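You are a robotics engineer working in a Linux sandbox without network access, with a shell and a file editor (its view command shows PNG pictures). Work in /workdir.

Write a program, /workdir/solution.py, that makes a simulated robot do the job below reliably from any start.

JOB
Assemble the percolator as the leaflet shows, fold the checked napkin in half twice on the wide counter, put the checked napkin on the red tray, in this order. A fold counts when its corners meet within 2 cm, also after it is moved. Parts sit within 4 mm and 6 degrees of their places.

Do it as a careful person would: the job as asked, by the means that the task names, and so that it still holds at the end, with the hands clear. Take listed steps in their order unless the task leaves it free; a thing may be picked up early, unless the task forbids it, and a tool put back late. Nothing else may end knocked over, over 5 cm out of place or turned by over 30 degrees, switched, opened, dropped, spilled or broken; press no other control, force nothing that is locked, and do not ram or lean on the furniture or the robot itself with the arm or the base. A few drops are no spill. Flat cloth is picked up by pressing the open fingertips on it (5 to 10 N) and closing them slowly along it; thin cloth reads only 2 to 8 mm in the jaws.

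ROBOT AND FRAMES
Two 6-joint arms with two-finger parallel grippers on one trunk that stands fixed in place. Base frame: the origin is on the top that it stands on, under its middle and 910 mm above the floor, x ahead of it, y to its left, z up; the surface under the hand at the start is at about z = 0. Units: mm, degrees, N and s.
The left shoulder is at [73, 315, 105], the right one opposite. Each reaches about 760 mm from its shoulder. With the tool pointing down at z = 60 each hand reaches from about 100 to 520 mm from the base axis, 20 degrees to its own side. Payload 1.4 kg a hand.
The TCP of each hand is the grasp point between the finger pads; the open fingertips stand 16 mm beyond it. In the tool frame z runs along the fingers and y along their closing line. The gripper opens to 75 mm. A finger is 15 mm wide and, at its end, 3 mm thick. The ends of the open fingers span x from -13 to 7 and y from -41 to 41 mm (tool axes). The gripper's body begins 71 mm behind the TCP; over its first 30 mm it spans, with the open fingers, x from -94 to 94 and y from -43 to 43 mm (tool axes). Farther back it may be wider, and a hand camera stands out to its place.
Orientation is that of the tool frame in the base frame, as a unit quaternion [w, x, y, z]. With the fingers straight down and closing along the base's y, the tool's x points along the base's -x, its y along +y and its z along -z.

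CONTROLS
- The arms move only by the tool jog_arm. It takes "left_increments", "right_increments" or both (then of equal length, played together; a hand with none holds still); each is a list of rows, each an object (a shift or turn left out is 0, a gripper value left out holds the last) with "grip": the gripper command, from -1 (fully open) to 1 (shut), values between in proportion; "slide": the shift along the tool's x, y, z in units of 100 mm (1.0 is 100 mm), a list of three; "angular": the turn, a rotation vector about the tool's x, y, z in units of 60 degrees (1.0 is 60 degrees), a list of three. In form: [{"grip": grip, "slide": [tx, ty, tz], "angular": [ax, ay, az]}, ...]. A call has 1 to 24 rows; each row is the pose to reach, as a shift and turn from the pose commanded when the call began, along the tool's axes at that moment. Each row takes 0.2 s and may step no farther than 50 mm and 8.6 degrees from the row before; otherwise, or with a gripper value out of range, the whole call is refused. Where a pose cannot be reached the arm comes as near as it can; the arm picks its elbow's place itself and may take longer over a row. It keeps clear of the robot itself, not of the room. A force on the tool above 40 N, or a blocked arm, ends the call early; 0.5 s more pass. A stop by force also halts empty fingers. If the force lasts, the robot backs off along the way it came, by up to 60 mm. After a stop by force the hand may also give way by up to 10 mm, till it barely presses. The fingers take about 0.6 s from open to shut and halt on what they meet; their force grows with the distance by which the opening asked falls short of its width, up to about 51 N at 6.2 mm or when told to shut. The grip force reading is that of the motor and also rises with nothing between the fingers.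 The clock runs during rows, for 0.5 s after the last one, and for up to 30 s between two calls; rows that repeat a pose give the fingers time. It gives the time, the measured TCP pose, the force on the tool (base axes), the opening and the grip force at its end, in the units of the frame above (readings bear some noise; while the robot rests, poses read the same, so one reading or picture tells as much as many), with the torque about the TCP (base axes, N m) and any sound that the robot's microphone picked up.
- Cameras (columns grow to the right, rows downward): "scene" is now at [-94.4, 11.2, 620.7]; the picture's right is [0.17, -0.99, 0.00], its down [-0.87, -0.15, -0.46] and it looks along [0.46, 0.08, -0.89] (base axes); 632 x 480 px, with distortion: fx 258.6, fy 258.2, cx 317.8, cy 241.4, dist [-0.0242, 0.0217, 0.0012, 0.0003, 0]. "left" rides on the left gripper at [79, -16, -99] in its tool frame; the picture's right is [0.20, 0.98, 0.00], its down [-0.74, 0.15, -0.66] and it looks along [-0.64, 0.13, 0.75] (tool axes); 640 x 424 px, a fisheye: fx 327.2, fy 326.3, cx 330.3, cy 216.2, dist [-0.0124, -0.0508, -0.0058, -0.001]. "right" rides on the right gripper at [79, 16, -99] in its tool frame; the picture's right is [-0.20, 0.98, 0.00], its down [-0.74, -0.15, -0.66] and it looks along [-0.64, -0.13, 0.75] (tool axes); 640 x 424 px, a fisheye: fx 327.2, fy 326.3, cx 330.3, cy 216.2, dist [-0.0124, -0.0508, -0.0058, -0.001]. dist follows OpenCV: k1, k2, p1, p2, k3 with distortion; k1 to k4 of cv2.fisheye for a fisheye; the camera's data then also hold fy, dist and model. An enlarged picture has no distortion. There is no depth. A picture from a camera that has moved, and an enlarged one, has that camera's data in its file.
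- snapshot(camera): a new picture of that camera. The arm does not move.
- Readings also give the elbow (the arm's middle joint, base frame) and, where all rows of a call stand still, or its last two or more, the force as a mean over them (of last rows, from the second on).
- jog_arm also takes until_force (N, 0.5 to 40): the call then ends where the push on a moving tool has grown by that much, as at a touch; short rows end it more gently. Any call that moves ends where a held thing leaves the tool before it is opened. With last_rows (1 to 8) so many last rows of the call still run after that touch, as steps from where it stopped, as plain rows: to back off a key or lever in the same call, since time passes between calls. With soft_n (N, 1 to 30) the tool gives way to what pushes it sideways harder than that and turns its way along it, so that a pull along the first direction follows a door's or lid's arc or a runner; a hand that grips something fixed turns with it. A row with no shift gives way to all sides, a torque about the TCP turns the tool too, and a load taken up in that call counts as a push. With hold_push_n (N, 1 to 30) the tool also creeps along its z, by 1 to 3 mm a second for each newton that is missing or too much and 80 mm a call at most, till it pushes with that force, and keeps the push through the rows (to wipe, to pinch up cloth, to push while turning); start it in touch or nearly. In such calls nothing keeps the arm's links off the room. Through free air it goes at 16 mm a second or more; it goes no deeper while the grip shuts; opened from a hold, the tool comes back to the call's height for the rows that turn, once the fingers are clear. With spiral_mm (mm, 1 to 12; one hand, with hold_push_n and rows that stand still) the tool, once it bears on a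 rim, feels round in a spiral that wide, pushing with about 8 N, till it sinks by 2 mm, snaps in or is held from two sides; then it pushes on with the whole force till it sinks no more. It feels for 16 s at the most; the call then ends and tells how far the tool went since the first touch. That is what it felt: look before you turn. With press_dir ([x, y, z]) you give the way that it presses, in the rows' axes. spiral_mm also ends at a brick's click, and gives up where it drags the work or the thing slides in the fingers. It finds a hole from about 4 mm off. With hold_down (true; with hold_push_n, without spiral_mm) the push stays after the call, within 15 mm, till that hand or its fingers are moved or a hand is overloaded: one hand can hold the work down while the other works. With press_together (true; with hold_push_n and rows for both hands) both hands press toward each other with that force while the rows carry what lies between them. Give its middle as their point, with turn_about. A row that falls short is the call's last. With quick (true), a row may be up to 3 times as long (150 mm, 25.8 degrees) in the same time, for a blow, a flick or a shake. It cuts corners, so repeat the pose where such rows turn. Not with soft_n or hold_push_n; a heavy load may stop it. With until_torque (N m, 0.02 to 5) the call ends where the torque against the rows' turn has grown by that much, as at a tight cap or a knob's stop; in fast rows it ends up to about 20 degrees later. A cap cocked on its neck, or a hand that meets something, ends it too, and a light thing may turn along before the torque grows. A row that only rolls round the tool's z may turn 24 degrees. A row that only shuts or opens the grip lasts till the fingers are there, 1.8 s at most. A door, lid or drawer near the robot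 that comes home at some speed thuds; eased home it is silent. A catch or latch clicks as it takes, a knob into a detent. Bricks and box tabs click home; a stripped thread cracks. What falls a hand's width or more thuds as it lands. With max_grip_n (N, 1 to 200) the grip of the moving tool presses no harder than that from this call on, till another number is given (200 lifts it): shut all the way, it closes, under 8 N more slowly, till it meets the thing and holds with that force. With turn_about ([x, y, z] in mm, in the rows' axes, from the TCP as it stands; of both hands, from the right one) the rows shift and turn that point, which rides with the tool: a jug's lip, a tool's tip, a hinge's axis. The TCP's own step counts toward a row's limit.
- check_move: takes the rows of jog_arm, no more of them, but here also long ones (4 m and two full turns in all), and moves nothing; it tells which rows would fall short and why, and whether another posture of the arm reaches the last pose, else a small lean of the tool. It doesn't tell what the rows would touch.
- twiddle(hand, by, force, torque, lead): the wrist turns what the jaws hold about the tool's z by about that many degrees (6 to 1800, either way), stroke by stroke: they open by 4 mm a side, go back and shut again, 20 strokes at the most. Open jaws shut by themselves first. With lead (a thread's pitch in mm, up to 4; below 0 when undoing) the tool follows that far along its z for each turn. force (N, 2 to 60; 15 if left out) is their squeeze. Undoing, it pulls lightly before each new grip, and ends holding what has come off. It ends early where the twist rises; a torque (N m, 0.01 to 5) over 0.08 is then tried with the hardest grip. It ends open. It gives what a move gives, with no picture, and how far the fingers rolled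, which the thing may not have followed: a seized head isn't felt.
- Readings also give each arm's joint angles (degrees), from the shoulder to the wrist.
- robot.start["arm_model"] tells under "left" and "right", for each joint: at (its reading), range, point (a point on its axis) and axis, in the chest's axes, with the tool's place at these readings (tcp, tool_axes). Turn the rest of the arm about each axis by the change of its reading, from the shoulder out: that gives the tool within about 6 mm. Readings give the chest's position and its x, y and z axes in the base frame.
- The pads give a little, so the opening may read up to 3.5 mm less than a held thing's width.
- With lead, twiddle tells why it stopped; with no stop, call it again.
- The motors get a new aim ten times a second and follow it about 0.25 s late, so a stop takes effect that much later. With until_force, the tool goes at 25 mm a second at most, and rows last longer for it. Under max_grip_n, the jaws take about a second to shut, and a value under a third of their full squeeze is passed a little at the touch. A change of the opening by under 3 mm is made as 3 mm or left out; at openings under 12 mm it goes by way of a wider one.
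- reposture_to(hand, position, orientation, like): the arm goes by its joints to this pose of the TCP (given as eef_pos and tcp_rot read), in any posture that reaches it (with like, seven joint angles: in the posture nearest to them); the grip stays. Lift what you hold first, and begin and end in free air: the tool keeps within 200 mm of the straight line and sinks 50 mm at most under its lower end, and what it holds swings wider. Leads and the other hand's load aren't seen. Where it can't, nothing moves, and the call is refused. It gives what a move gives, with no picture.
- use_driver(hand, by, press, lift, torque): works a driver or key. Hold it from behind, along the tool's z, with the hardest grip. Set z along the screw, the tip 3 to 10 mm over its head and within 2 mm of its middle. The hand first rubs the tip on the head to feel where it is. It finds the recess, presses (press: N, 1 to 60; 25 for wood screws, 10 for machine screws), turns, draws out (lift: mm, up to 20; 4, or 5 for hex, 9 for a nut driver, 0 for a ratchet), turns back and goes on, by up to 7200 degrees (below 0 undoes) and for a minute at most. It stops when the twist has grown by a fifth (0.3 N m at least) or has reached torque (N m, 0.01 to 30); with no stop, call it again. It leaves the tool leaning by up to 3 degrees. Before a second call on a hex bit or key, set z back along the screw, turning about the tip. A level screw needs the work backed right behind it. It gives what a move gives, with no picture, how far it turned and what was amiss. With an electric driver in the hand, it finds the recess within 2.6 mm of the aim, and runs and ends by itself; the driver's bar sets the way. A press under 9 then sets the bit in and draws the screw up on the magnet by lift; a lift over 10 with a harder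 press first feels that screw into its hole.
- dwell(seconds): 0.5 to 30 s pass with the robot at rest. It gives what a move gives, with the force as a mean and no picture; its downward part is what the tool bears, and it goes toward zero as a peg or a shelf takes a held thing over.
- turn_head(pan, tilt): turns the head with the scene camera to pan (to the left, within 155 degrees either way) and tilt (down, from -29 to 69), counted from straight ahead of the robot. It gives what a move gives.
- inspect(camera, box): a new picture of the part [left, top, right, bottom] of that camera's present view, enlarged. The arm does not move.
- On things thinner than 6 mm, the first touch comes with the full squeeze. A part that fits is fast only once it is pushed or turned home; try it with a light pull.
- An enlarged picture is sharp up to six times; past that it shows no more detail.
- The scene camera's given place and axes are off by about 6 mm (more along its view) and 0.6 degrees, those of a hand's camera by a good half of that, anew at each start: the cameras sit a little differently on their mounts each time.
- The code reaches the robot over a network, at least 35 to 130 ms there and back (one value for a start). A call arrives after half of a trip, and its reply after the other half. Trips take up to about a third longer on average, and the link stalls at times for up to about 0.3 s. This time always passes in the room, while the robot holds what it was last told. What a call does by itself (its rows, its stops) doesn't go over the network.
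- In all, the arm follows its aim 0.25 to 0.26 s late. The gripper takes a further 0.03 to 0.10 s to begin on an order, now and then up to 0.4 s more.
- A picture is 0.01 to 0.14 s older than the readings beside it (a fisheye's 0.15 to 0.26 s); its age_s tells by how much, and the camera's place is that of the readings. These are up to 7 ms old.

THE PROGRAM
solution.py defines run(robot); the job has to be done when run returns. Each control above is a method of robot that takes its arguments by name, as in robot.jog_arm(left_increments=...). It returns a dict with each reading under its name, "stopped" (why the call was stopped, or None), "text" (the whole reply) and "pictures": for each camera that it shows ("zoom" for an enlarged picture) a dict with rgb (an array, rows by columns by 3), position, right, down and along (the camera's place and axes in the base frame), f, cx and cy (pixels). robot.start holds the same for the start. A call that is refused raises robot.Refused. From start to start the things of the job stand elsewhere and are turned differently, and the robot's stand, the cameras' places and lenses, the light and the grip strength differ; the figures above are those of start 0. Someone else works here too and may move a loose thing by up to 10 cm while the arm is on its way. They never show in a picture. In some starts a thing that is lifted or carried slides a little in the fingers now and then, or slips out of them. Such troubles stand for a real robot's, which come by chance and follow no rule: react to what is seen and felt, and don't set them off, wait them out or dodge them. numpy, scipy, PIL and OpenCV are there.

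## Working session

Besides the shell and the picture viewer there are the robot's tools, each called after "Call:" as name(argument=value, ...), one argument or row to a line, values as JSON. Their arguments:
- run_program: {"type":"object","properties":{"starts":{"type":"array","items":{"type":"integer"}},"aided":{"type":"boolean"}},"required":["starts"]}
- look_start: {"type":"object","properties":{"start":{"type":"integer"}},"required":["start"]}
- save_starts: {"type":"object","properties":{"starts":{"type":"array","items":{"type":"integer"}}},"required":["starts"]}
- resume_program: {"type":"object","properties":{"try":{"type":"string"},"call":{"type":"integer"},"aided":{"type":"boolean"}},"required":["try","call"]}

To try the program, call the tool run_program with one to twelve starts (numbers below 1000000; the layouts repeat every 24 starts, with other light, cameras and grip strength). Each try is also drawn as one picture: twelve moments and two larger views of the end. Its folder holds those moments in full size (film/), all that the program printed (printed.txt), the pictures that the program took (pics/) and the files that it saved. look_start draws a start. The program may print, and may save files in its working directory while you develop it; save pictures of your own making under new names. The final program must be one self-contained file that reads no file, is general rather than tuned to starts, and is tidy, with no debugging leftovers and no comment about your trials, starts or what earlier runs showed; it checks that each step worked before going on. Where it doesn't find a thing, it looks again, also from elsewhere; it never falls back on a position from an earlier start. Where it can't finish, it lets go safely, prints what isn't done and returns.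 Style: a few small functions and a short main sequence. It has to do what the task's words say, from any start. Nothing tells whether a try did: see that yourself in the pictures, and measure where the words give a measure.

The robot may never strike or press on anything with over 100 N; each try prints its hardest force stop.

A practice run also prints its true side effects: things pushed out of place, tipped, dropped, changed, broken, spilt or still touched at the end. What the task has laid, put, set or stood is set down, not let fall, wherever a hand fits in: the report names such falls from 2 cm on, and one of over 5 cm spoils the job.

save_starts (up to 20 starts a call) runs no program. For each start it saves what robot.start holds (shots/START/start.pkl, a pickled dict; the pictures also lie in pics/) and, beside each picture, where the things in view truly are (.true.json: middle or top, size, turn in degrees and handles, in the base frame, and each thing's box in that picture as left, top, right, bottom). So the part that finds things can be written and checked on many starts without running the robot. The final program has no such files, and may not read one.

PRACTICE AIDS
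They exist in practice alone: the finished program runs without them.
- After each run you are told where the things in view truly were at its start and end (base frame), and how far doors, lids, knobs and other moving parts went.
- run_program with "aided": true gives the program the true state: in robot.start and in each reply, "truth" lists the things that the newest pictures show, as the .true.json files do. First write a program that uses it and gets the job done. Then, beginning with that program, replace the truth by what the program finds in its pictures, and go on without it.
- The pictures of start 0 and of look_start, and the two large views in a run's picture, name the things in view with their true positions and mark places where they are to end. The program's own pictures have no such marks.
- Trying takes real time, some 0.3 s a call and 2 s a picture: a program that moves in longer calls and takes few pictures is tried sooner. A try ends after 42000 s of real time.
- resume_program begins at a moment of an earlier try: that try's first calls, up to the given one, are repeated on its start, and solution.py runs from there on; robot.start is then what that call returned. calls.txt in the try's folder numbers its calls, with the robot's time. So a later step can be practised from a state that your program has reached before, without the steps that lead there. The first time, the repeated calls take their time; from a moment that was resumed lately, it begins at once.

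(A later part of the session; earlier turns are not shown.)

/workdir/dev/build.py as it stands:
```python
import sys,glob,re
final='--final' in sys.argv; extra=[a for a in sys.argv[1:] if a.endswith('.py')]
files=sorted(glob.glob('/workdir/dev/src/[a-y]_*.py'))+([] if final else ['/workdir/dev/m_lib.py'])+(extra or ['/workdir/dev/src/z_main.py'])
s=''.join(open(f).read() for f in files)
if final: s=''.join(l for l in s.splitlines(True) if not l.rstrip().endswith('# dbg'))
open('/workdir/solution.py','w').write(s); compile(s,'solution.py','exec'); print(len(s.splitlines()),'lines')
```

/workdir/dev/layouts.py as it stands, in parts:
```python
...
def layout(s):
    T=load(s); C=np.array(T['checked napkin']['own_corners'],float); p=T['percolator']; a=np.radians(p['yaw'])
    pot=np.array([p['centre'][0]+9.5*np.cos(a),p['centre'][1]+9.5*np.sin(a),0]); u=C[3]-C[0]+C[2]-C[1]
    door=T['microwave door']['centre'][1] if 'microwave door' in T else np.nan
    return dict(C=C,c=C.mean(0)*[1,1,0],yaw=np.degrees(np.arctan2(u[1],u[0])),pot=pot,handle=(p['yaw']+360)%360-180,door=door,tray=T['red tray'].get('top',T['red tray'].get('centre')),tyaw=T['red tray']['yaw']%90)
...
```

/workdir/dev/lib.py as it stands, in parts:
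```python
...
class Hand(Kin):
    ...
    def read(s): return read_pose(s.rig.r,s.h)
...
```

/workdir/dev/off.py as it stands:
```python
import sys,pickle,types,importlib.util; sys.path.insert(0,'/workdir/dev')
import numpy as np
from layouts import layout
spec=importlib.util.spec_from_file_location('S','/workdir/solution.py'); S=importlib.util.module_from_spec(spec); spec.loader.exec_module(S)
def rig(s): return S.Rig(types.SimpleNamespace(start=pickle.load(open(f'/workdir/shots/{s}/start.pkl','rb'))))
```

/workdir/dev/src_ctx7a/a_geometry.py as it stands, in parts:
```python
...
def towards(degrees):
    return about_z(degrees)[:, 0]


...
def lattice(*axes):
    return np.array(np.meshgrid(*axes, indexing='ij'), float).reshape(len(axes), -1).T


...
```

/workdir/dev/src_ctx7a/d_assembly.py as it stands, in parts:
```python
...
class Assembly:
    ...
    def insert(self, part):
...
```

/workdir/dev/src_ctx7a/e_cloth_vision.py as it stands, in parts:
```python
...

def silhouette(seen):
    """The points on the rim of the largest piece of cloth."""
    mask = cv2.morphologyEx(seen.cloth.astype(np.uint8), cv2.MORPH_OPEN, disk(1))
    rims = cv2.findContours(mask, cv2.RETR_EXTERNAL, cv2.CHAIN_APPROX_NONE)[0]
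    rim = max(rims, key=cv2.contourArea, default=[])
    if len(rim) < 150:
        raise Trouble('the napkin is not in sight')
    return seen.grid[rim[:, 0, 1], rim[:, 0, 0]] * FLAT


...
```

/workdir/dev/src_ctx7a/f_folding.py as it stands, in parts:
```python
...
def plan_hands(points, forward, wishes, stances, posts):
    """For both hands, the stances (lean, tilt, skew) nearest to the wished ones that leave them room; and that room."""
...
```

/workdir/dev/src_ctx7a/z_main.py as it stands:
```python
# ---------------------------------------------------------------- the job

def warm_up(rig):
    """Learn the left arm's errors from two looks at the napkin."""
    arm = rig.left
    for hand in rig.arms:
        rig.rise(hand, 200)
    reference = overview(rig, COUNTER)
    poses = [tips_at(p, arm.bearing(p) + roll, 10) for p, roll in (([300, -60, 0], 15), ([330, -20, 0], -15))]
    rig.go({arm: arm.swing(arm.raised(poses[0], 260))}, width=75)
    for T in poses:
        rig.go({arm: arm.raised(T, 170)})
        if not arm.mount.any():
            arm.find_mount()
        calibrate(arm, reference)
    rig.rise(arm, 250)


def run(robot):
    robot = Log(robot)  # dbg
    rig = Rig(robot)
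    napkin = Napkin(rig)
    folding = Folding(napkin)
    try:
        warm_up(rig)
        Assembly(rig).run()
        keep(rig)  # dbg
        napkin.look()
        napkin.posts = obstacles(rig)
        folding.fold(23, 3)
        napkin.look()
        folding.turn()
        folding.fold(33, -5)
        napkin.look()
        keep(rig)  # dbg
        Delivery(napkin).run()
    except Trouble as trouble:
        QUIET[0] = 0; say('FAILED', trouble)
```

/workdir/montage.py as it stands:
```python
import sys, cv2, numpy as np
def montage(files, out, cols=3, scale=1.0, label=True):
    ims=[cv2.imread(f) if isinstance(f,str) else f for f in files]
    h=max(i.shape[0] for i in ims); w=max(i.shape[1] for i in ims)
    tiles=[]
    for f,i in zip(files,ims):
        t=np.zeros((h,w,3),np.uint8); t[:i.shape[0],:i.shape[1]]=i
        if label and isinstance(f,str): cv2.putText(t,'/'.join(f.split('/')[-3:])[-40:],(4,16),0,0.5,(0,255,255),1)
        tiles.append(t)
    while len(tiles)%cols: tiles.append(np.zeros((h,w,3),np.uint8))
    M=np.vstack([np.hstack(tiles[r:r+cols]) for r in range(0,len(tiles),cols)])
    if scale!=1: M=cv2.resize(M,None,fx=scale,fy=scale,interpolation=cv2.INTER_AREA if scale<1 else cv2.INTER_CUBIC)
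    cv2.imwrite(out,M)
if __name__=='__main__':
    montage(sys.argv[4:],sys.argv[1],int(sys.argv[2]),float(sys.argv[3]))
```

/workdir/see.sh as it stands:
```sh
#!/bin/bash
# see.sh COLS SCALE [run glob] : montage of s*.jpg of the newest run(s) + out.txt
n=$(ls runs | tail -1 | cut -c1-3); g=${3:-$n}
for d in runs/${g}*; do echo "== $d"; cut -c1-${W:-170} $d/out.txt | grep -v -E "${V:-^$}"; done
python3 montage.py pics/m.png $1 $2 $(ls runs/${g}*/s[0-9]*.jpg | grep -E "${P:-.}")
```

Call:
run_program(
  starts=[4,28,52,76],
  aided=true,
)

```text
start 4: the program crashed; ended at 0 s after 0 calls; force stops 0; side effects: none; picture: runs/049_start4/film.png
truly, at the start (base frame, mm): percolator middle [410.0, 139.0, 58.0], turned -155.0 degrees; pump stem middle [406.0, 322.0, 56.0], turned -88.0 degrees; coil spring middle [348.0, 385.0, 12.0], turned -88.0 degrees; coffee strainer middle [408.0, 449.0, 22.0], turned -88.0 degrees; spreader disc middle [276.0, 445.0, 10.0], turned -88.0 degrees; percolator lid middle [288.0, 321.0, 24.0], turned -88.0 degrees; checked napkin middle [375.0, -202.0, 0.0], its own corners [[186.0, -38.0, 1.0], [214.0, -380.0, 1.0], [555.0, -359.0, 1.0], [527.0, -17.0, 1.0]], 100% lying open; wide counter top [400.0, 20.0, 0.0], turned -90.0 degrees; red tray top [344.0, 381.0, 4.0], turned -88.0 degrees; red tray middle [344.0, 381.0, 6.0], turned -88.0 degrees; microwave door middle [481.0, -543.0, 144.0], turned to 0.0 degrees (shut 0.0, open 100.0); orange t-shirt middle [195.0, 744.0, 2.0], its own corners (two of the hem, then the upper outer ends) [[362.0, 975.0, 2.0], [29.0, 975.0, 2.0], [-57.0, 629.0, 3.0], [447.0, 629.0, 3.0]], the middle of its top edge [195.0, 541.0, 2.0], 100% lying open; microwave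 time dial middle [236.0, -518.0, 149.0], turned to 0.0 degrees (shut 0.0, open 330.0); microwave stop button middle [258.0, -527.0, 47.0], slid to -0.0 (shut 0.0, open 2.0); microwave start button middle [214.0, -527.0, 47.0], slid to -0.0 (shut 0.0, open 2.0); microwave turntable middle [472.0, -713.0, 49.0], turned to 0.0 degrees (shut 0.0, open 90.0)
truly, at the end (base frame, mm): percolator middle [410.0, 139.0, 58.0], turned -155.0 degrees; pump stem middle [406.0, 322.0, 56.0], turned -88.0 degrees; coil spring middle [348.0, 385.0, 12.0], turned -88.0 degrees; coffee strainer middle [408.0, 449.0, 22.0], turned -88.0 degrees; spreader disc middle [276.0, 445.0, 10.0], turned -88.0 degrees; percolator lid middle [288.0, 321.0, 24.0], turned -88.0 degrees; checked napkin middle [375.0, -202.0, 0.0], its own corners [[186.0, -38.0, 1.0], [214.0, -380.0, 1.0], [555.0, -359.0, 1.0], [527.0, -17.0, 1.0]], 100% lying open; wide counter top [400.0, 20.0, 0.0], turned -90.0 degrees; red tray top [344.0, 381.0, 4.0], turned -88.0 degrees; red tray middle [344.0, 381.0, 6.0], turned -88.0 degrees; microwave door middle [481.0, -543.0, 144.0], turned to 0.0 degrees (shut 0.0, open 100.0); orange t-shirt middle [195.0, 744.0, 2.0], its own corners (two of the hem, then the upper outer ends) [[362.0, 975.0, 2.0], [29.0, 975.0, 2.0], [-57.0, 629.0, 3.0], [447.0, 629.0, 3.0]], the middle of its top edge [195.0, 541.0, 2.0], 100% lying open; microwave time dial middle [236.0, -518.0, 149.0], turned to 0.0 degrees (shut 0.0, open 330.0); microwave stop button middle [258.0, -527.0, 47.0], slid to -0.0 (shut 0.0, open 2.0); microwave start button middle [214.0, -527.0, 47.0], slid to -0.0 (shut 0.0, open 2.0); microwave turntable middle [472.0, -713.0, 49.0], turned to 0.0 degrees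 (shut 0.0, open 90.0)
truly, parts that move: microwave door turns from 0 (shut) to 100 (open) degrees: 0 at the start, 0 to 0 on the way, 0 at the end; microwave time dial turns from 0 (shut) to 330 (open) degrees: 0 at the start, 0 to 0 on the way, 0 at the end; microwave stop button slides from 0 (shut) to 2 (open) mm: -0 at the start, -0 to -0 on the way, -0 at the end; microwave start button slides from 0 (shut) to 2 (open) mm: -0 at the start, -0 to -0 on the way, -0 at the end; microwave turntable turns from 0 (shut) to 90 (open) degrees: 0 at the start, 0 to 0 on the way, 0 at the end
Traceback (most recent call last):
  File "solution.py", line 1356, in run
    rig, napkin = setup(robot)
                  ~~~~~^^^^^^^
  File "solution.py", line 1352, in setup
    rig = Rig(Log(robot)); warm_up(rig); napkin = Napkin(rig); napkin.look()
                           ^^^^^^^
NameError: name 'warm_up' is not defined

start 28: the program crashed; ended at 0 s after 0 calls; force stops 0; side effects: none; picture: runs/049_start28/film.png
truly, at the start (base frame, mm): percolator middle [410.0, 139.0, 58.0], turned -155.0 degrees; pump stem middle [406.0, 322.0, 56.0], turned -88.0 degrees; coil spring middle [348.0, 385.0, 12.0], turned -88.0 degrees; coffee strainer middle [408.0, 449.0, 22.0], turned -88.0 degrees; spreader disc middle [276.0, 445.0, 10.0], turned -88.0 degrees; percolator lid middle [288.0, 321.0, 24.0], turned -88.0 degrees; checked napkin middle [375.0, -202.0, 0.0], its own corners [[186.0, -38.0, 1.0], [214.0, -380.0, 1.0], [555.0, -359.0, 1.0], [527.0, -17.0, 1.0]], 100% lying open; wide counter top [400.0, 20.0, 0.0], turned -90.0 degrees; red tray top [344.0, 381.0, 4.0], turned -88.0 degrees; red tray middle [344.0, 381.0, 6.0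], turned -88.0 degrees; microwave door middle [481.0, -543.0, 144.0], turned to 0.0 degrees (shut 0.0, open 100.0); orange t-shirt middle [195.0, 744.0, 2.0], its own corners (two of the hem, then the upper outer ends) [[362.0, 975.0, 2.0], [29.0, 975.0, 2.0], [-57.0, 629.0, 3.0], [447.0, 629.0, 3.0]], the middle of its top edge [195.0, 541.0, 2.0], 100% lying open; microwave time dial middle [236.0, -518.0, 149.0], turned to 0.0 degrees (shut 0.0, open 330.0); microwave stop button middle [258.0, -527.0, 47.0], slid to -0.0 (shut 0.0, open 2.0); microwave start button middle [214.0, -527.0, 47.0], slid to -0.0 (shut 0.0, open 2.0); microwave turntable middle [472.0, -713.0, 49.0], turned to 0.0 degrees (shut 0.0, open 90.0)
truly, at the end (base frame, mm): percolator middle [410.0, 139.0, 58.0], turned -155.0 degrees; pump stem middle [406.0, 322.0, 56.0], turned -88.0 degrees; coil spring middle [348.0, 385.0, 12.0], turned -88.0 degrees; coffee strainer middle [408.0, 449.0, 22.0], turned -88.0 degrees; spreader disc middle [276.0, 445.0, 10.0], turned -88.0 degrees; percolator lid middle [288.0, 321.0, 24.0], turned -88.0 degrees; checked napkin middle [375.0, -202.0, 0.0], its own corners [[186.0, -38.0, 1.0], [214.0, -380.0, 1.0], [555.0, -359.0, 1.0], [527.0, -17.0, 1.0]], 100% lying open; wide counter top [400.0, 20.0, 0.0], turned -90.0 degrees; red tray top [344.0, 381.0, 4.0], turned -88.0 degrees; red tray middle [344.0, 381.0, 6.0], turned -88.0 degrees; microwave door middle [481.0, -543.0, 144.0], turned to 0.0 degrees (shut 0.0, open 100.0); orange t-shirt middle [195.0, 744.0, 2.0], its own corners (two of the hem, then the upper outer ends) [[362.0, 975.0, 2.0], [29.0, 975.0, 2.0], [-57.0, 629.0, 3.0], [447.0, 629.0, 3.0]], the middle of its top edge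 [195.0, 541.0, 2.0], 100% lying open; microwave time dial middle [236.0, -518.0, 149.0], turned to 0.0 degrees (shut 0.0, open 330.0); microwave stop button middle [258.0, -527.0, 47.0], slid to -0.0 (shut 0.0, open 2.0); microwave start button middle [214.0, -527.0, 47.0], slid to -0.0 (shut 0.0, open 2.0); microwave turntable middle [472.0, -713.0, 49.0], turned to 0.0 degrees (shut 0.0, open 90.0)
truly, parts that move: microwave door turns from 0 (shut) to 100 (open) degrees: 0 at the start, 0 to 0 on the way, 0 at the end; microwave time dial turns from 0 (shut) to 330 (open) degrees: 0 at the start, 0 to 0 on the way, 0 at the end; microwave stop button slides from 0 (shut) to 2 (open) mm: -0 at the start, -0 to -0 on the way, -0 at the end; microwave start button slides from 0 (shut) to 2 (open) mm: -0 at the start, -0 to -0 on the way, -0 at the end; microwave turntable turns from 0 (shut) to 90 (open) degrees: 0 at the start, 0 to 0 on the way, 0 at the end
Traceback (most recent call last):
  File "solution.py", line 1356, in run
    rig, napkin = setup(robot)
                  ~~~~~^^^^^^^
  File "solution.py", line 1352, in setup
    rig = Rig(Log(robot)); warm_up(rig); napkin = Napkin(rig); napkin.look()
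                           ^^^^^^^
NameError: name 'warm_up' is not defined

start 52: the program crashed; ended at 0 s after 0 calls; force stops 0; side effects: none; picture: runs/049_start52/film.png
truly, at the start (base frame, mm): percolator middle [410.0, 139.0, 58.0], turned -155.0 degrees; pump stem middle [406.0, 322.0, 56.0], turned -88.0 degrees; coil spring middle [348.0, 385.0, 12.0], turned -88.0 degrees; coffee strainer middle [408.0, 449.0, 22.0], turned -88.0 degrees; spreader disc middle [276.0, 445.0, 10.0], turned -88.0 degrees; percolator lid middle [288.0, 321.0, 24.0], turned -88.0 degrees; checked napkin middle [375.0, -202.0, 0.0], its own corners [[186.0, -38.0, 1.0], [214.0, -380.0, 1.0], [555.0, -359.0, 1.0], [527.0, -17.0, 1.0]], 100% lying open; wide counter top [400.0, 20.0, 0.0], turned -90.0 degrees; red tray top [344.0, 381.0, 4.0], turned -88.0 degrees; red tray middle [344.0, 381.0, 6.0], turned -88.0 degrees; microwave door middle [481.0, -543.0, 144.0], turned to 0.0 degrees (shut 0.0, open 100.0); orange t-shirt middle [195.0, 744.0, 2.0], its own corners (two of the hem, then the upper outer ends) [[362.0, 975.0, 2.0], [29.0, 975.0, 2.0], [-57.0, 629.0, 3.0], [447.0, 629.0, 3.0]], the middle of its top edge [195.0, 541.0, 2.0], 100% lying open; microwave time dial middle [236.0, -518.0, 149.0], turned to 0.0 degrees (shut 0.0, open 330.0); microwave stop button middle [258.0, -527.0, 47.0], slid to -0.0 (shut 0.0, open 2.0); microwave start button middle [214.0, -527.0, 47.0], slid to -0.0 (shut 0.0, open 2.0); microwave turntable middle [472.0, -713.0, 49.0], turned to 0.0 degrees (shut 0.0, open 90.0)
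truly, at the end (base frame, mm): percolator middle [410.0, 139.0, 58.0], turned -155.0 degrees; pump stem middle [406.0, 322.0, 56.0], turned -88.0 degrees; coil spring middle [348.0, 385.0, 12.0], turned -88.0 degrees; coffee strainer middle [408.0, 449.0, 22.0], turned -88.0 degrees; spreader disc middle [276.0, 445.0, 10.0], turned -88.0 degrees; percolator lid middle [288.0, 321.0, 24.0], turned -88.0 degrees; checked napkin middle [375.0, -202.0, 0.0], its own corners [[186.0, -38.0, 1.0], [214.0, -380.0, 1.0], [555.0, -359.0, 1.0], [527.0, -17.0, 1.0]], 100% lying open; wide counter top [400.0, 20.0, 0.0], turned -90.0 degrees; red tray top [344.0, 381.0, 4.0], turned -88.0 degrees; red tray middle [344.0, 381.0, 6.0], turned -88.0 degrees; microwave door middle [481.0, -543.0, 144.0], turned to 0.0 degrees (shut 0.0, open 100.0); orange t-shirt middle [195.0, 744.0, 2.0], its own corners (two of the hem, then the upper outer ends) [[362.0, 975.0, 2.0], [29.0, 975.0, 2.0], [-57.0, 629.0, 3.0], [447.0, 629.0, 3.0]], the middle of its top edge [195.0, 541.0, 2.0], 100% lying open; microwave time dial middle [236.0, -518.0, 149.0], turned to 0.0 degrees (shut 0.0, open 330.0); microwave stop button middle [258.0, -527.0, 47.0], slid to -0.0 (shut 0.0, open 2.0); microwave start button middle [214.0, -527.0, 47.0], slid to -0.0 (shut 0.0, open 2.0); microwave turntable middle [472.0, -713.0, 49.0], turned to 0.0 degrees (shut 0.0, open 90.0)
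truly, parts that move: microwave door turns from 0 (shut) to 100 (open) degrees: 0 at the start, 0 to 0 on the way, 0 at the end; microwave time dial turns from 0 (shut) to 330 (open) degrees: 0 at the start, 0 to 0 on the way, 0 at the end; microwave stop button slides from 0 (shut) to 2 (open) mm: -0 at the start, -0 to -0 on the way, -0 at the end; microwave start button slides from 0 (shut) to 2 (open) mm: -0 at the start, -0 to -0 on the way, -0 at the end; microwave turntable turns from 0 (shut) to 90 (open) degrees: 0 at the start, 0 to 0 on the way, 0 at the end
Traceback (most recent call last):
  File "solution.py", line 1356, in run
    rig, napkin = setup(robot)
                  ~~~~~^^^^^^^
  File "solution.py", line 1352, in setup
    rig = Rig(Log(robot)); warm_up(rig); napkin = Napkin(rig); napkin.look()
                           ^^^^^^^
NameError: name 'warm_up' is not defined

start 76: the program crashed; ended at 0 s after 0 calls; force stops 0; side effects: none; picture: runs/049_start76/film.png
truly, at the start (base frame, mm): percolator middle [410.0, 139.0, 58.0], turned -155.0 degrees; pump stem middle [406.0, 322.0, 56.0], turned -88.0 degrees; coil spring middle [348.0, 385.0, 12.0], turned -88.0 degrees; coffee strainer middle [408.0, 449.0, 22.0], turned -88.0 degrees; spreader disc middle [276.0, 445.0, 10.0], turned -88.0 degrees; percolator lid middle [288.0, 321.0, 24.0], turned -88.0 degrees; checked napkin middle [375.0, -202.0, 0.0], its own corners [[186.0, -38.0, 1.0], [214.0, -380.0, 1.0], [555.0, -359.0, 1.0], [527.0, -17.0, 1.0]], 100% lying open; wide counter top [400.0, 20.0, 0.0], turned -90.0 degrees; red tray top [344.0, 381.0, 4.0], turned -88.0 degrees; red tray middle [344.0, 381.0, 6.0], turned -88.0 degrees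; microwave door middle [481.0, -543.0, 144.0], turned to 0.0 degrees (shut 0.0, open 100.0); orange t-shirt middle [195.0, 744.0, 2.0], its own corners (two of the hem, then the upper outer ends) [[362.0, 975.0, 2.0], [29.0, 975.0, 2.0], [-57.0, 629.0, 3.0], [447.0, 629.0, 3.0]], the middle of its top edge [195.0, 541.0, 2.0], 100% lying open; microwave time dial middle [236.0, -518.0, 149.0], turned to 0.0 degrees (shut 0.0, open 330.0); microwave stop button middle [258.0, -527.0, 47.0], slid to -0.0 (shut 0.0, open 2.0); microwave start button middle [214.0, -527.0, 47.0], slid to -0.0 (shut 0.0, open 2.0); microwave turntable middle [472.0, -713.0, 49.0], turned to 0.0 degrees (shut 0.0, open 90.0)
truly, at the end (base frame, mm): percolator middle [410.0, 139.0, 58.0], turned -155.0 degrees; pump stem middle [406.0, 322.0, 56.0], turned -88.0 degrees; coil spring middle [348.0, 385.0, 12.0], turned -88.0 degrees; coffee strainer middle [408.0, 449.0, 22.0], turned -88.0 degrees; spreader disc middle [276.0, 445.0, 10.0], turned -88.0 degrees; percolator lid middle [288.0, 321.0, 24.0], turned -88.0 degrees; checked napkin middle [375.0, -202.0, 0.0], its own corners [[186.0, -38.0, 1.0], [214.0, -380.0, 1.0], [555.0, -359.0, 1.0], [527.0, -17.0, 1.0]], 100% lying open; wide counter top [400.0, 20.0, 0.0], turned -90.0 degrees; red tray top [344.0, 381.0, 4.0], turned -88.0 degrees; red tray middle [344.0, 381.0, 6.0], turned -88.0 degrees; microwave door middle [481.0, -543.0, 144.0], turned to 0.0 degrees (shut 0.0, open 100.0); orange t-shirt middle [195.0, 744.0, 2.0], its own corners (two of the hem, then the upper outer ends) [[362.0, 975.0, 2.0], [29.0, 975.0, 2.0], [-57.0, 629.0, 3.0], [447.0, 629.0, 3.0]], the middle of its top edge [195.0, 541.0, 2.0],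 100% lying open; microwave time dial middle [236.0, -518.0, 149.0], turned to 0.0 degrees (shut 0.0, open 330.0); microwave stop button middle [258.0, -527.0, 47.0], slid to -0.0 (shut 0.0, open 2.0); microwave start button middle [214.0, -527.0, 47.0], slid to -0.0 (shut 0.0, open 2.0); microwave turntable middle [472.0, -713.0, 49.0], turned to 0.0 degrees (shut 0.0, open 90.0)
truly, parts that move: microwave door turns from 0 (shut) to 100 (open) degrees: 0 at the start, 0 to 0 on the way, 0 at the end; microwave time dial turns from 0 (shut) to 330 (open) degrees: 0 at the start, 0 to 0 on the way, 0 at the end; microwave stop button slides from 0 (shut) to 2 (open) mm: -0 at the start, -0 to -0 on the way, -0 at the end; microwave start button slides from 0 (shut) to 2 (open) mm: -0 at the start, -0 to -0 on the way, -0 at the end; microwave turntable turns from 0 (shut) to 90 (open) degrees: 0 at the start, 0 to 0 on the way, 0 at the end
Traceback (most recent call last):
  File "solution.py", line 1356, in run
    rig, napkin = setup(robot)
                  ~~~~~^^^^^^^
  File "solution.py", line 1352, in setup
    rig = Rig(Log(robot)); warm_up(rig); napkin = Napkin(rig); napkin.look()
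                           ^^^^^^^
NameError: name 'warm_up' is not defined
```

```bash
cd /workdir && python3 - <<'E'
s=open('dev/src/z_main.py').read(); i=s.index('def warm_up'); j=s.index('def run(')
w=s[i:j]; open('dev/src/z_main.py','w').write(s[:i]+s[j:])
p='dev/src/e_cloth_vision.py'; t=open(p).read(); t=t.replace('def silhouette(',w+'def silhouette(',1); open(p,'w').write(t)
open('dev/build.py','a').write('''
import dis,builtins,types
g={}; exec(compile(s,'solution.py','exec'),g)
def walk(c):
    for i in dis.get_instructions(c):
        if i.opname=='LOAD_GLOBAL' and i.argval not in g and not hasattr(builtins,i.argval): print('UNDEFINED',i.argval,c.co_name); globals()['bad']=1
    for k in c.co_consts:
        if isinstance(k,types.CodeType): walk(k)
bad=0; walk(compile(s,'solution.py','exec')); sys.exit(bad)
''')
E
python3 dev/build.py dev/m_k1.py
```

```text
1376 lines
```

Call:
run_program(
  starts=[4,28,52],
  aided=true,
)

```text
start 4: the program ran to its end; ended at 30 s after 23 calls; force stops 0; side effects: none; picture: runs/050_start4/film.png
truly, at the start (base frame, mm): percolator middle [410.0, 139.0, 58.0], turned -155.0 degrees; pump stem middle [406.0, 322.0, 56.0], turned -88.0 degrees; coil spring middle [348.0, 385.0, 12.0], turned -88.0 degrees; coffee strainer middle [408.0, 449.0, 22.0], turned -88.0 degrees; spreader disc middle [276.0, 445.0, 10.0], turned -88.0 degrees; percolator lid middle [288.0, 321.0, 24.0], turned -88.0 degrees; checked napkin middle [375.0, -202.0, 0.0], its own corners [[186.0, -38.0, 1.0], [214.0, -380.0, 1.0], [555.0, -359.0, 1.0], [527.0, -17.0, 1.0]], 100% lying open; wide counter top [400.0, 20.0, 0.0], turned -90.0 degrees; red tray top [344.0, 381.0, 4.0], turned -88.0 degrees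; red tray middle [344.0, 381.0, 6.0], turned -88.0 degrees; microwave door middle [481.0, -543.0, 144.0], turned to 0.0 degrees (shut 0.0, open 100.0); orange t-shirt middle [195.0, 744.0, 2.0], its own corners (two of the hem, then the upper outer ends) [[362.0, 975.0, 2.0], [29.0, 975.0, 2.0], [-57.0, 629.0, 3.0], [447.0, 629.0, 3.0]], the middle of its top edge [195.0, 541.0, 2.0], 100% lying open; microwave time dial middle [236.0, -518.0, 149.0], turned to 0.0 degrees (shut 0.0, open 330.0); microwave stop button middle [258.0, -527.0, 47.0], slid to -0.0 (shut 0.0, open 2.0); microwave start button middle [214.0, -527.0, 47.0], slid to -0.0 (shut 0.0, open 2.0); microwave turntable middle [472.0, -713.0, 49.0], turned to 0.0 degrees (shut 0.0, open 90.0)
truly, at the end (base frame, mm): percolator middle [410.0, 139.0, 58.0], turned -155.0 degrees; pump stem middle [406.0, 322.0, 56.0], turned -88.0 degrees; coil spring middle [348.0, 385.0, 12.0], turned -88.0 degrees; coffee strainer middle [408.0, 449.0, 22.0], turned -88.0 degrees; spreader disc middle [276.0, 445.0, 10.0], turned -88.0 degrees; percolator lid middle [288.0, 321.0, 24.0], turned -88.0 degrees; checked napkin middle [375.0, -202.0, 0.0], its own corners [[186.0, -38.0, 1.0], [214.0, -380.0, 1.0], [555.0, -359.0, 1.0], [527.0, -17.0, 1.0]], 100% lying open; wide counter top [400.0, 20.0, 0.0], turned -90.0 degrees; red tray top [344.0, 381.0, 4.0], turned -88.0 degrees; microwave stop button middle [258.0, -527.0, 47.0], slid to -0.0 (shut 0.0, open 2.0); microwave start button middle [214.0, -527.0, 47.0], slid to -0.0 (shut 0.0, open 2.0); microwave time dial middle [236.0, -518.0, 149.0], turned to 0.0 degrees (shut 0.0, open 330.0); microwave door middle [481.0, -543.0, 144.0], turned to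 0.0 degrees (shut 0.0, open 100.0); toaster cancel button middle [-10.0, -545.0, 38.0], slid to -0.0 (shut 0.0, open 2.0); toaster browning dial middle [-70.0, -542.0, 38.0], turned to 100.0 degrees (shut 0.0, open 250.0); toaster lever middle [-40.0, -651.0, 126.0], slid to -0.0 (shut 0.0, open 76.0)
truly, parts that move: microwave door turns from 0 (shut) to 100 (open) degrees: 0 at the start, 0 to 0 on the way, 0 at the end; microwave time dial turns from 0 (shut) to 330 (open) degrees: 0 at the start, 0 to 0 on the way, 0 at the end; microwave stop button slides from 0 (shut) to 2 (open) mm: -0 at the start, -0 to -0 on the way, -0 at the end; microwave start button slides from 0 (shut) to 2 (open) mm: -0 at the start, -0 to -0 on the way, -0 at the end; microwave turntable turns from 0 (shut) to 90 (open) degrees: 0 at the start, 0 to 0 on the way, 0 at the end; toaster cancel button slides from 0 (shut) to 2 (open) mm: -0 at the start, -0 to -0 on the way, -0 at the end; toaster browning dial turns from 0 (shut) to 250 (open) degrees: 100 at the start, 100 to 100 on the way, 100 at the end; toaster lever slides from 0 (shut) to 76 (open) mm: -0 at the start, -0 to -0 on the way, -0 at the end

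start 28: the program ran to its end; ended at 58 s after 43 calls; force stops 0; side effects: none; picture: runs/050_start28/film.png
truly, at the start (base frame, mm): percolator middle [410.0, 139.0, 58.0], turned -155.0 degrees; pump stem middle [406.0, 322.0, 56.0], turned -88.0 degrees; coil spring middle [348.0, 385.0, 12.0], turned -88.0 degrees; coffee strainer middle [408.0, 449.0, 22.0], turned -88.0 degrees; spreader disc middle [276.0, 445.0, 10.0], turned -88.0 degrees; percolator lid middle [288.0, 321.0, 24.0], turned -88.0 degrees; checked napkin middle [375.0, -202.0, 0.0], its own corners [[186.0, -38.0, 1.0], [214.0, -380.0, 1.0], [555.0, -359.0, 1.0], [527.0, -17.0, 1.0]], 100% lying open; wide counter top [400.0, 20.0, 0.0], turned -90.0 degrees; red tray top [344.0, 381.0, 4.0], turned -88.0 degrees; red tray middle [344.0, 381.0, 6.0], turned -88.0 degrees; microwave door middle [481.0, -543.0, 144.0], turned to 0.0 degrees (shut 0.0, open 100.0); orange t-shirt middle [195.0, 744.0, 2.0], its own corners (two of the hem, then the upper outer ends) [[362.0, 975.0, 2.0], [29.0, 975.0, 2.0], [-57.0, 629.0, 3.0], [447.0, 629.0, 3.0]], the middle of its top edge [195.0, 541.0, 2.0], 100% lying open; microwave time dial middle [236.0, -518.0, 149.0], turned to 0.0 degrees (shut 0.0, open 330.0); microwave stop button middle [258.0, -527.0, 47.0], slid to -0.0 (shut 0.0, open 2.0); microwave start button middle [214.0, -527.0, 47.0], slid to -0.0 (shut 0.0, open 2.0); microwave turntable middle [472.0, -713.0, 49.0], turned to 0.0 degrees (shut 0.0, open 90.0)
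truly, at the end (base frame, mm): percolator middle [410.0, 139.0, 58.0], turned -155.0 degrees; pump stem middle [406.0, 322.0, 56.0], turned -88.0 degrees; coil spring middle [348.0, 385.0, 12.0], turned -88.0 degrees; coffee strainer middle [408.0, 449.0, 22.0], turned -88.0 degrees; spreader disc middle [276.0, 445.0, 10.0], turned -88.0 degrees; percolator lid middle [288.0, 321.0, 24.0], turned -88.0 degrees; checked napkin middle [258.0, -206.0, 3.0], its own corners [[127.0, -45.0, 1.0], [176.0, -381.0, 1.0], [279.0, -375.0, 5.0], [259.0, -48.0, 3.0]], 55% lying open; wide counter top [400.0, 20.0, 0.0], turned -90.0 degrees; red tray top [344.0, 381.0, 4.0], turned -88.0 degrees; microwave time dial middle [236.0, -518.0, 149.0], turned to 0.0 degrees (shut 0.0, open 330.0); microwave door middle [481.0, -543.0, 144.0], turned to 0.0 degrees (shut 0.0, open 100.0); red tray middle [344.0, 381.0, 6.0], turned -88.0 degrees; microwave stop button middle [258.0, -527.0, 47.0], slid to -0.0 (shut 0.0, open 2.0); microwave start button middle [214.0, -527.0, 47.0], slid to -0.0 (shut 0.0, open 2.0); glass dish middle [425.0, -728.0, 296.0], turned 180.0 degrees
truly, parts that move: microwave door turns from 0 (shut) to 100 (open) degrees: 0 at the start, 0 to 0 on the way, 0 at the end; microwave time dial turns from 0 (shut) to 330 (open) degrees: 0 at the start, 0 to 0 on the way, 0 at the end; microwave stop button slides from 0 (shut) to 2 (open) mm: -0 at the start, -0 to -0 on the way, -0 at the end; microwave start button slides from 0 (shut) to 2 (open) mm: -0 at the start, -0 to -0 on the way, -0 at the end; microwave turntable turns from 0 (shut) to 90 (open) degrees: 0 at the start, 0 to 0 on the way, 0 at the end; back bar stool seat turns from -90 (shut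) to 90 (open) degrees: 0 at the start, 0 to 0 on the way, 0 at the end; toaster cancel button slides from 0 (shut) to 2 (open) mm: -0 at the start, -0 to -0 on the way, -0 at the end; toaster browning dial turns from 0 (shut) to 250 (open) degrees: 100 at the start, 100 to 100 on the way, 100 at the end

start 52: the program ran to its end; ended at 29 s after 23 calls; force stops 0; side effects: none; picture: runs/050_start52/film.png
truly, at the start (base frame, mm): percolator middle [410.0, 139.0, 58.0], turned -155.0 degrees; pump stem middle [406.0, 322.0, 56.0], turned -88.0 degrees; coil spring middle [348.0, 385.0, 12.0], turned -88.0 degrees; coffee strainer middle [408.0, 449.0, 22.0], turned -88.0 degrees; spreader disc middle [276.0, 445.0, 10.0], turned -88.0 degrees; percolator lid middle [288.0, 321.0, 24.0], turned -88.0 degrees; checked napkin middle [375.0, -202.0, 0.0], its own corners [[186.0, -38.0, 1.0], [214.0, -380.0, 1.0], [555.0, -359.0, 1.0], [527.0, -17.0, 1.0]], 100% lying open; wide counter top [400.0, 20.0, 0.0], turned -90.0 degrees; red tray top [344.0, 381.0, 4.0], turned -88.0 degrees; red tray middle [344.0, 381.0, 6.0], turned -88.0 degrees; microwave door middle [481.0, -543.0, 144.0], turned to 0.0 degrees (shut 0.0, open 100.0); orange t-shirt middle [195.0, 744.0, 2.0], its own corners (two of the hem, then the upper outer ends) [[362.0, 975.0, 2.0], [29.0, 975.0, 2.0], [-57.0, 629.0, 3.0], [447.0, 629.0, 3.0]], the middle of its top edge [195.0, 541.0, 2.0], 100% lying open; microwave time dial middle [236.0, -518.0, 149.0], turned to 0.0 degrees (shut 0.0, open 330.0); microwave stop button middle [258.0, -527.0, 47.0], slid to -0.0 (shut 0.0, open 2.0); microwave start button middle [214.0, -527.0, 47.0], slid to -0.0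 (shut 0.0, open 2.0); microwave turntable middle [472.0, -713.0, 49.0], turned to 0.0 degrees (shut 0.0, open 90.0)
truly, at the end (base frame, mm): percolator middle [410.0, 139.0, 58.0], turned -155.0 degrees; pump stem middle [406.0, 322.0, 56.0], turned -88.0 degrees; coil spring middle [348.0, 385.0, 12.0], turned -88.0 degrees; coffee strainer middle [408.0, 449.0, 22.0], turned -88.0 degrees; spreader disc middle [276.0, 445.0, 10.0], turned -88.0 degrees; percolator lid middle [288.0, 321.0, 24.0], turned -88.0 degrees; checked napkin middle [375.0, -202.0, 0.0], its own corners [[186.0, -38.0, 1.0], [214.0, -380.0, 1.0], [555.0, -359.0, 1.0], [527.0, -17.0, 1.0]], 100% lying open; wide counter top [400.0, 20.0, 0.0], turned -90.0 degrees; red tray top [344.0, 381.0, 4.0], turned -88.0 degrees; microwave stop button middle [258.0, -527.0, 47.0], slid to -0.0 (shut 0.0, open 2.0); microwave start button middle [214.0, -527.0, 47.0], slid to -0.0 (shut 0.0, open 2.0); microwave time dial middle [236.0, -518.0, 149.0], turned to 0.0 degrees (shut 0.0, open 330.0); microwave door middle [481.0, -543.0, 144.0], turned to 0.0 degrees (shut 0.0, open 100.0); toaster cancel button middle [-10.0, -545.0, 38.0], slid to -0.0 (shut 0.0, open 2.0); toaster browning dial middle [-70.0, -542.0, 38.0], turned to 100.0 degrees (shut 0.0, open 250.0); toaster lever middle [-40.0, -651.0, 126.0], slid to -0.0 (shut 0.0, open 76.0)
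truly, parts that move: microwave door turns from 0 (shut) to 100 (open) degrees: 0 at the start, 0 to 0 on the way, 0 at the end; microwave time dial turns from 0 (shut) to 330 (open) degrees: 0 at the start, 0 to 0 on the way, 0 at the end; microwave stop button slides from 0 (shut) to 2 (open) mm: -0 at the start, -0 to -0 on the way, -0 at the end; microwave start button slides from 0 (shut) to 2 (open) mm: -0 at the start, -0 to -0 on the way, -0 at the end; microwave turntable turns from 0 (shut) to 90 (open) degrees: 0 at the start, 0 to 0 on the way, 0 at the end; toaster cancel button slides from 0 (shut) to 2 (open) mm: -0 at the start, -0 to -0 on the way, -0 at the end; toaster browning dial turns from 0 (shut) to 250 (open) degrees: 100 at the start, 100 to 100 on the way, 100 at the end; toaster lever slides from 0 (shut) to 76 (open) mm: -0 at the start, -0 to -0 on the way, -0 at the end
```

```bash
cd /workdir && V='^mount' P='s0(1|2|3|4)' ./see.sh 6 0.4
```

```text
== runs/050_start28
look [ 358. -196.] 5 [332. 339.] gaps z 3 # 13
stances [25. -1.5 0. ] [ 0. -1.5 0. ] 11.92
NOTE None ['right hand out of reach, approached as far as the arm can: row 3 (row 3: joint 4 at its end (1 is at the shoulder); short by 15.0 mm and 6.0 degrees)']
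pinch 2.00 2.00 feed [-19. -15. 27. 22.] tip -22.90 -18.95
land [10. 45. 0.] [ 0. 30. 0.] 20.14
held [ 43. 41. 266. 263.] [ 1. 1. 26. 7.]
look [ 238. -206.] 4 [187. 337.] gaps 132 103 [[103,-2],[131,-13]] z 31 # 43
== runs/050_start4
look [ 377. -187.] 5 [339. 341.] gaps z 3 # 13
stances [ 0. -1.5 0. ] [ 0. -1.5 0. ] 28.59
cal r [-1. -1. -3. 0. -0. 0.] 0.96 0.92
FAILED the napkin is not where it was seen
== runs/050_start52
look [ 375. -203.] 4 [335. 336.] gaps z 3 # 13
stances [ 0. -1.5 0. ] [ 0. -1.5 0. ] 31.76
cal r [-2. -1. -3. 0. -0. 0.] 0.97 0.93
FAILED the napkin is not where it was seen
```

```bash
cd /workdir && python3 montage.py pics/m.png 3 0.7 $(ls runs/050_start28/s0[2-4]*.jpg)
```

```text
(no output)
```

View /workdir/pics/m.png

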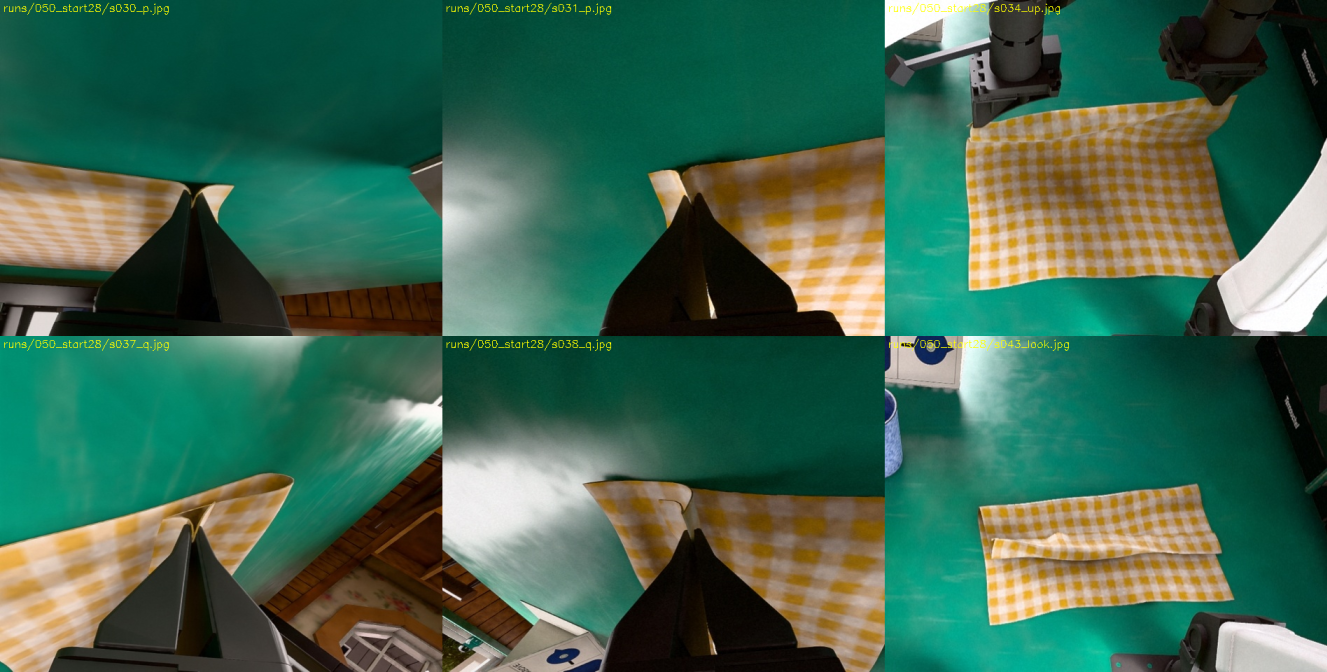

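```bash
cd /workdir && python3 montage.py pics/m.png 4 0.6 $(for s in 9 12 2; do ls runs/048_start$s/s*_p.jpg runs/048_start$s/s*_up.jpg; ls runs/048_start$s/s[12]*_look.jpg | sed -n 2p; done)
```

```text
(no output)
```

View /workdir/pics/m.png

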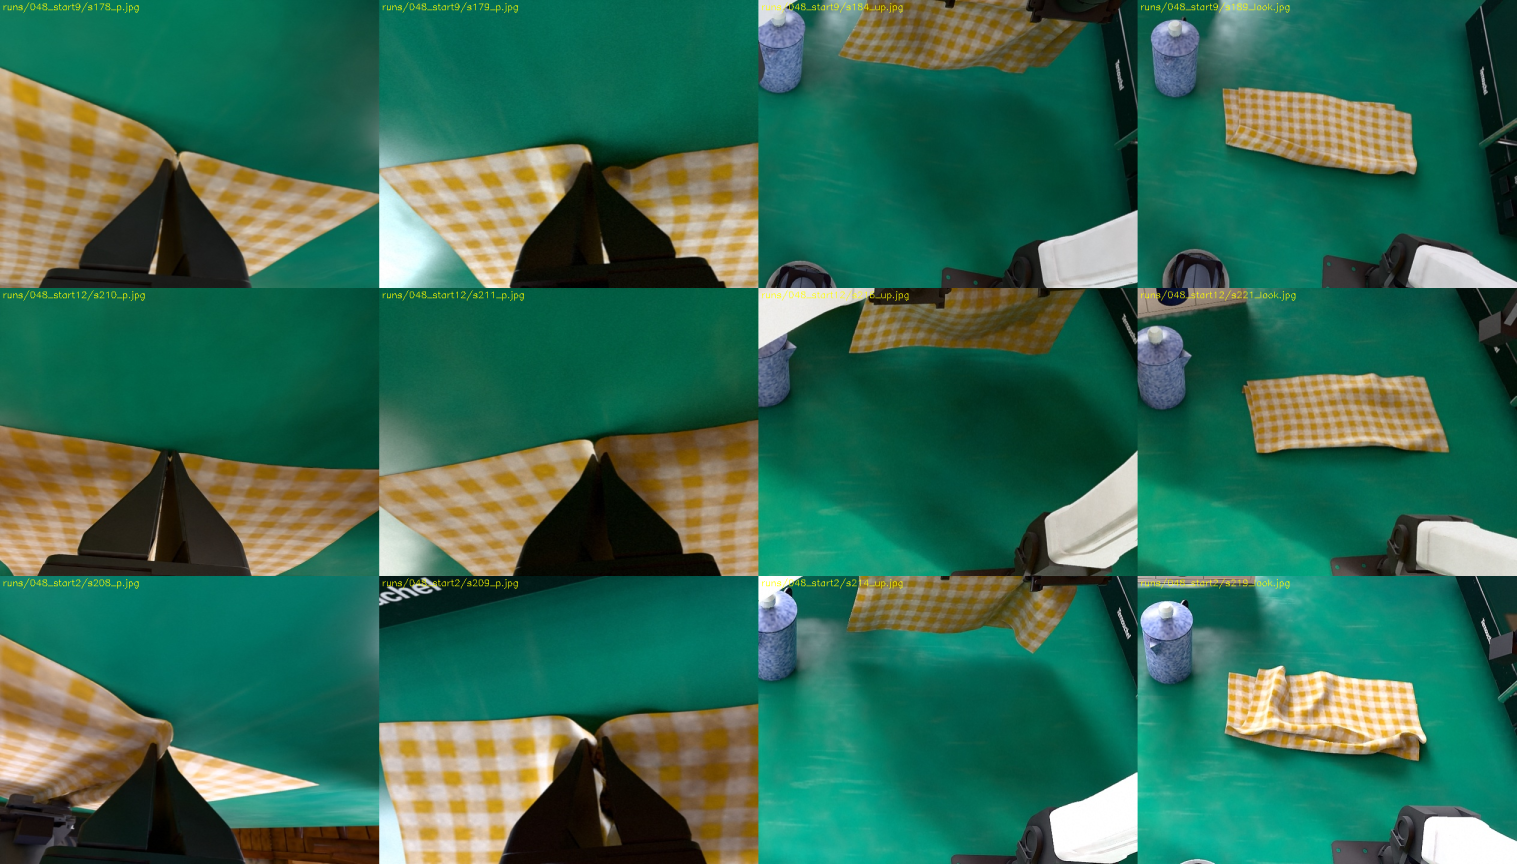

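```bash
cd /workdir && cat dev/layouts.py && cat > /tmp/st.py <<'E'
import sys,time; sys.path.insert(0,'/workdir/dev')
from off import *
np.set_printoptions(precision=0,suppress=True)
ST=S.lattice(range(-30,46,5),[S.LEVEL],[0])
for s in range(24):
    l=layout(s); r=rig(s); pot=l['pot']*S.FLAT; h=S.towards(l['pyaw']) if 'pyaw' in l else 0
    if s==0: print(l)
    break
E
python3 /tmp/st.py
```

```text
import json,pickle,numpy as np,glob
def load(s):
    T={}
    for f in glob.glob(f'/workdir/shots/{s}/pics/000_*.true.json'):
        d=json.load(open(f)); d=d if isinstance(d,list) else d.get('things',d)
        for t in d: T.setdefault(t['name'],{}).update(t)
    return T
def layout(s):
    T=load(s); C=np.array(T['checked napkin']['own_corners'],float); p=T['percolator']; a=np.radians(p['yaw'])
    pot=np.array([p['centre'][0]+9.5*np.cos(a),p['centre'][1]+9.5*np.sin(a),0]); u=C[3]-C[0]+C[2]-C[1]
    door=T['microwave door']['centre'][1] if 'microwave door' in T else np.nan
    return dict(C=C,c=C.mean(0)*[1,1,0],yaw=np.degrees(np.arctan2(u[1],u[0])),pot=pot,handle=(p['yaw']+360)%360-180,door=door,tray=T['red tray'].get('top',T['red tray'].get('centre')),tyaw=T['red tray']['yaw']%90)
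if __name__=='__main__':
    for s in range(24):
        l=layout(s); ml=(l['C'][0]+l['C'][3])/2
        print(s,l['c'][:2].round(),round(l['yaw']),'pot',l['pot'][:2].round(),round(l['handle']),'door',l['door'],'tray',l['tray'][:2],round(l['tyaw']),'pot-midleft',(l['pot']-ml)[:2].round())
{'C': array([[ 238.,  -36.,    1.],
       [ 255., -379.,    1.],
       [ 597., -368.,    1.],
       [ 579.,  -26.,    1.]]), 'c': array([ 417., -202.,    0.]), 'yaw': np.float64(1.761101652652042), 'pot': array([356., 109.,   0.]), 'handle': -4.0, 'door': -493.0, 'tray': [307.0, 360.0, 4.0], 'tyaw': 32.0}
```

```bash
cd /workdir && cat > /tmp/st.py <<'E'
import sys,time; sys.path.insert(0,'/workdir/dev')
from off import *
ST=S.lattice(range(-30,46,10),[S.LEVEL],[0])
def posts(l):
    pot=l['pot']; h=S.towards(l['handle'])
    return [(pot,44,118),(pot,10,150),(pot+65*h,15,110),(pot-50*h,10,118),(S.MAST,30,600),(np.array([330,l['door']+45-5000,0]),5000,300)]
if __name__=='__main__':
  for s in range(24):
    l=layout(s); r=rig(s); P=posts(l); out=[]
    cy=min((l['pot'][1]-44+l['door']+45)/2,-150)
    for c,yaw in [(l['c'],l['yaw'])]+[(np.array([x,cy,0]),0) for x in (290,330,370)]:
        f=S.towards(yaw); g={a:c+np.cross(S.UP,f)*a.sign*148 for a in r.arms}
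        st,room=S.plan_hands(g,f,dict.fromkeys(g,(0,S.LEVEL,0)),ST,P); out.append(f'{st[r.left][0]:.0f},{st[r.right][0]:.0f}:{room:.0f}')
    print(s,l['c'][:2].round(),round(l['yaw']),'pot',l['pot'][:2].round(),l['door'],round(cy),*out)
E
python3 /tmp/st.py | tr -d '.' | tr -s ' '
```

```text
0 [ 417 -202] 2 pot [356 109] -4930 -192 10,-20:6 0,-10:17 0,-10:-1 0,-10:-2
1 [ 385 -226] 9 pot [280 50] -5430 -246 10,-10:-11 0,-10:-7 10,-20:-8 10,-20:18
2 [ 408 -265] -2 pot [422 62] -5430 -240 30,-20:-32 10,-10:19 10,-10:19 10,-10:-6
3 [ 387 -165] 20 pot [435 113] -4930 -190 0,0:37 10,-10:19 10,-10:19 0,-10:4
4 [ 370 -198] 4 pot [401 135] -5430 -204 0,0:36 0,0:32 0,0:31 0,0:32
5 [ 348 -196] 14 pot [377 96] -4930 -198 0,-10:21 0,-10:11 0,-10:3 0,-10:-9
6 [ 396 -142] 1 pot [405 118] -4930 -187 0,0:-20 10,-10:13 0,-10:1 0,-10:3
7 [ 370 -174] 8 pot [317 105] -4930 -194 0,0:-16 0,-10:-2 0,-10:-4 0,-10:14
8 [ 325 -191] 11 pot [324 39] -5430 -252 20,0:-16 0,-10:-6 10,-20:-32 10,-20:-14
9 [ 385 -175] 6 pot [403 114] -4930 -189 0,0:-3 10,-10:20 10,-10:10 0,-10:4
10 [ 369 -138] -5 pot [364 203] -4430 -150 10,-10:18 20,-20:29 20,-20:13 10,-20:25
11 [ 366 -176] 8 pot [413 78] -4930 -207 0,0:-11 10,-20:15 0,-10:2 10,-20:-24
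12 [ 354 -244] 1 pot [430 47] -5930 -272 10,0:11 10,-10:37 10,-10:36 20,-10:-3
13 [ 422 -167] -6 pot [329 91] -4930 -200 20,0:16 0,-10:-3 0,-10:-11 0,-10:2
14 [ 417 -297] -5 pot [437 21] -5930 -285 40,-20:-32 10,-10:24 10,-10:24 20,-10:-2
15 [ 402 -182] -12 pot [422 76] -4930 -208 40,-10:-23 20,-20:27 10,-20:9 10,-20:-18
16 [ 318 -230] 0 pot [410 34] -5930 -279 0,0:7 10,-10:30 10,-10:19 20,-10:-20
17 [ 410 -177] 10 pot [345 129] -4930 -182 0,0:9 0,-10:20 0,-10:6 0,-10:10
18 [ 371 -253] 8 pot [448 67] -5430 -237 10,-20:28 10,-10:22 10,-10:20 10,-10:-3
19 [ 337 -127] 1 pot [379 105] -4930 -193 -10,10:-7 10,-10:16 0,-10:7 0,-10:-5
20 [ 358 -200] -10 pot [380 114] -4930 -189 10,-20:-5 10,-10:14 0,-10:12 0,-10:-1
21 [ 336 -263] -3 pot [334 58] -5930 -267 10,0:-4 10,0:8 10,0:-3 20,0:-9
22 [ 351 -158] 2 pot [393 100] -4930 -196 -10,0:2 10,-10:13 0,-10:8 0,-10:-5
23 [ 396 -142] 1 pot [341 80] -4930 -206 20,0:-9 0,-10:-1 0,-10:-15 10,-20:-29
```

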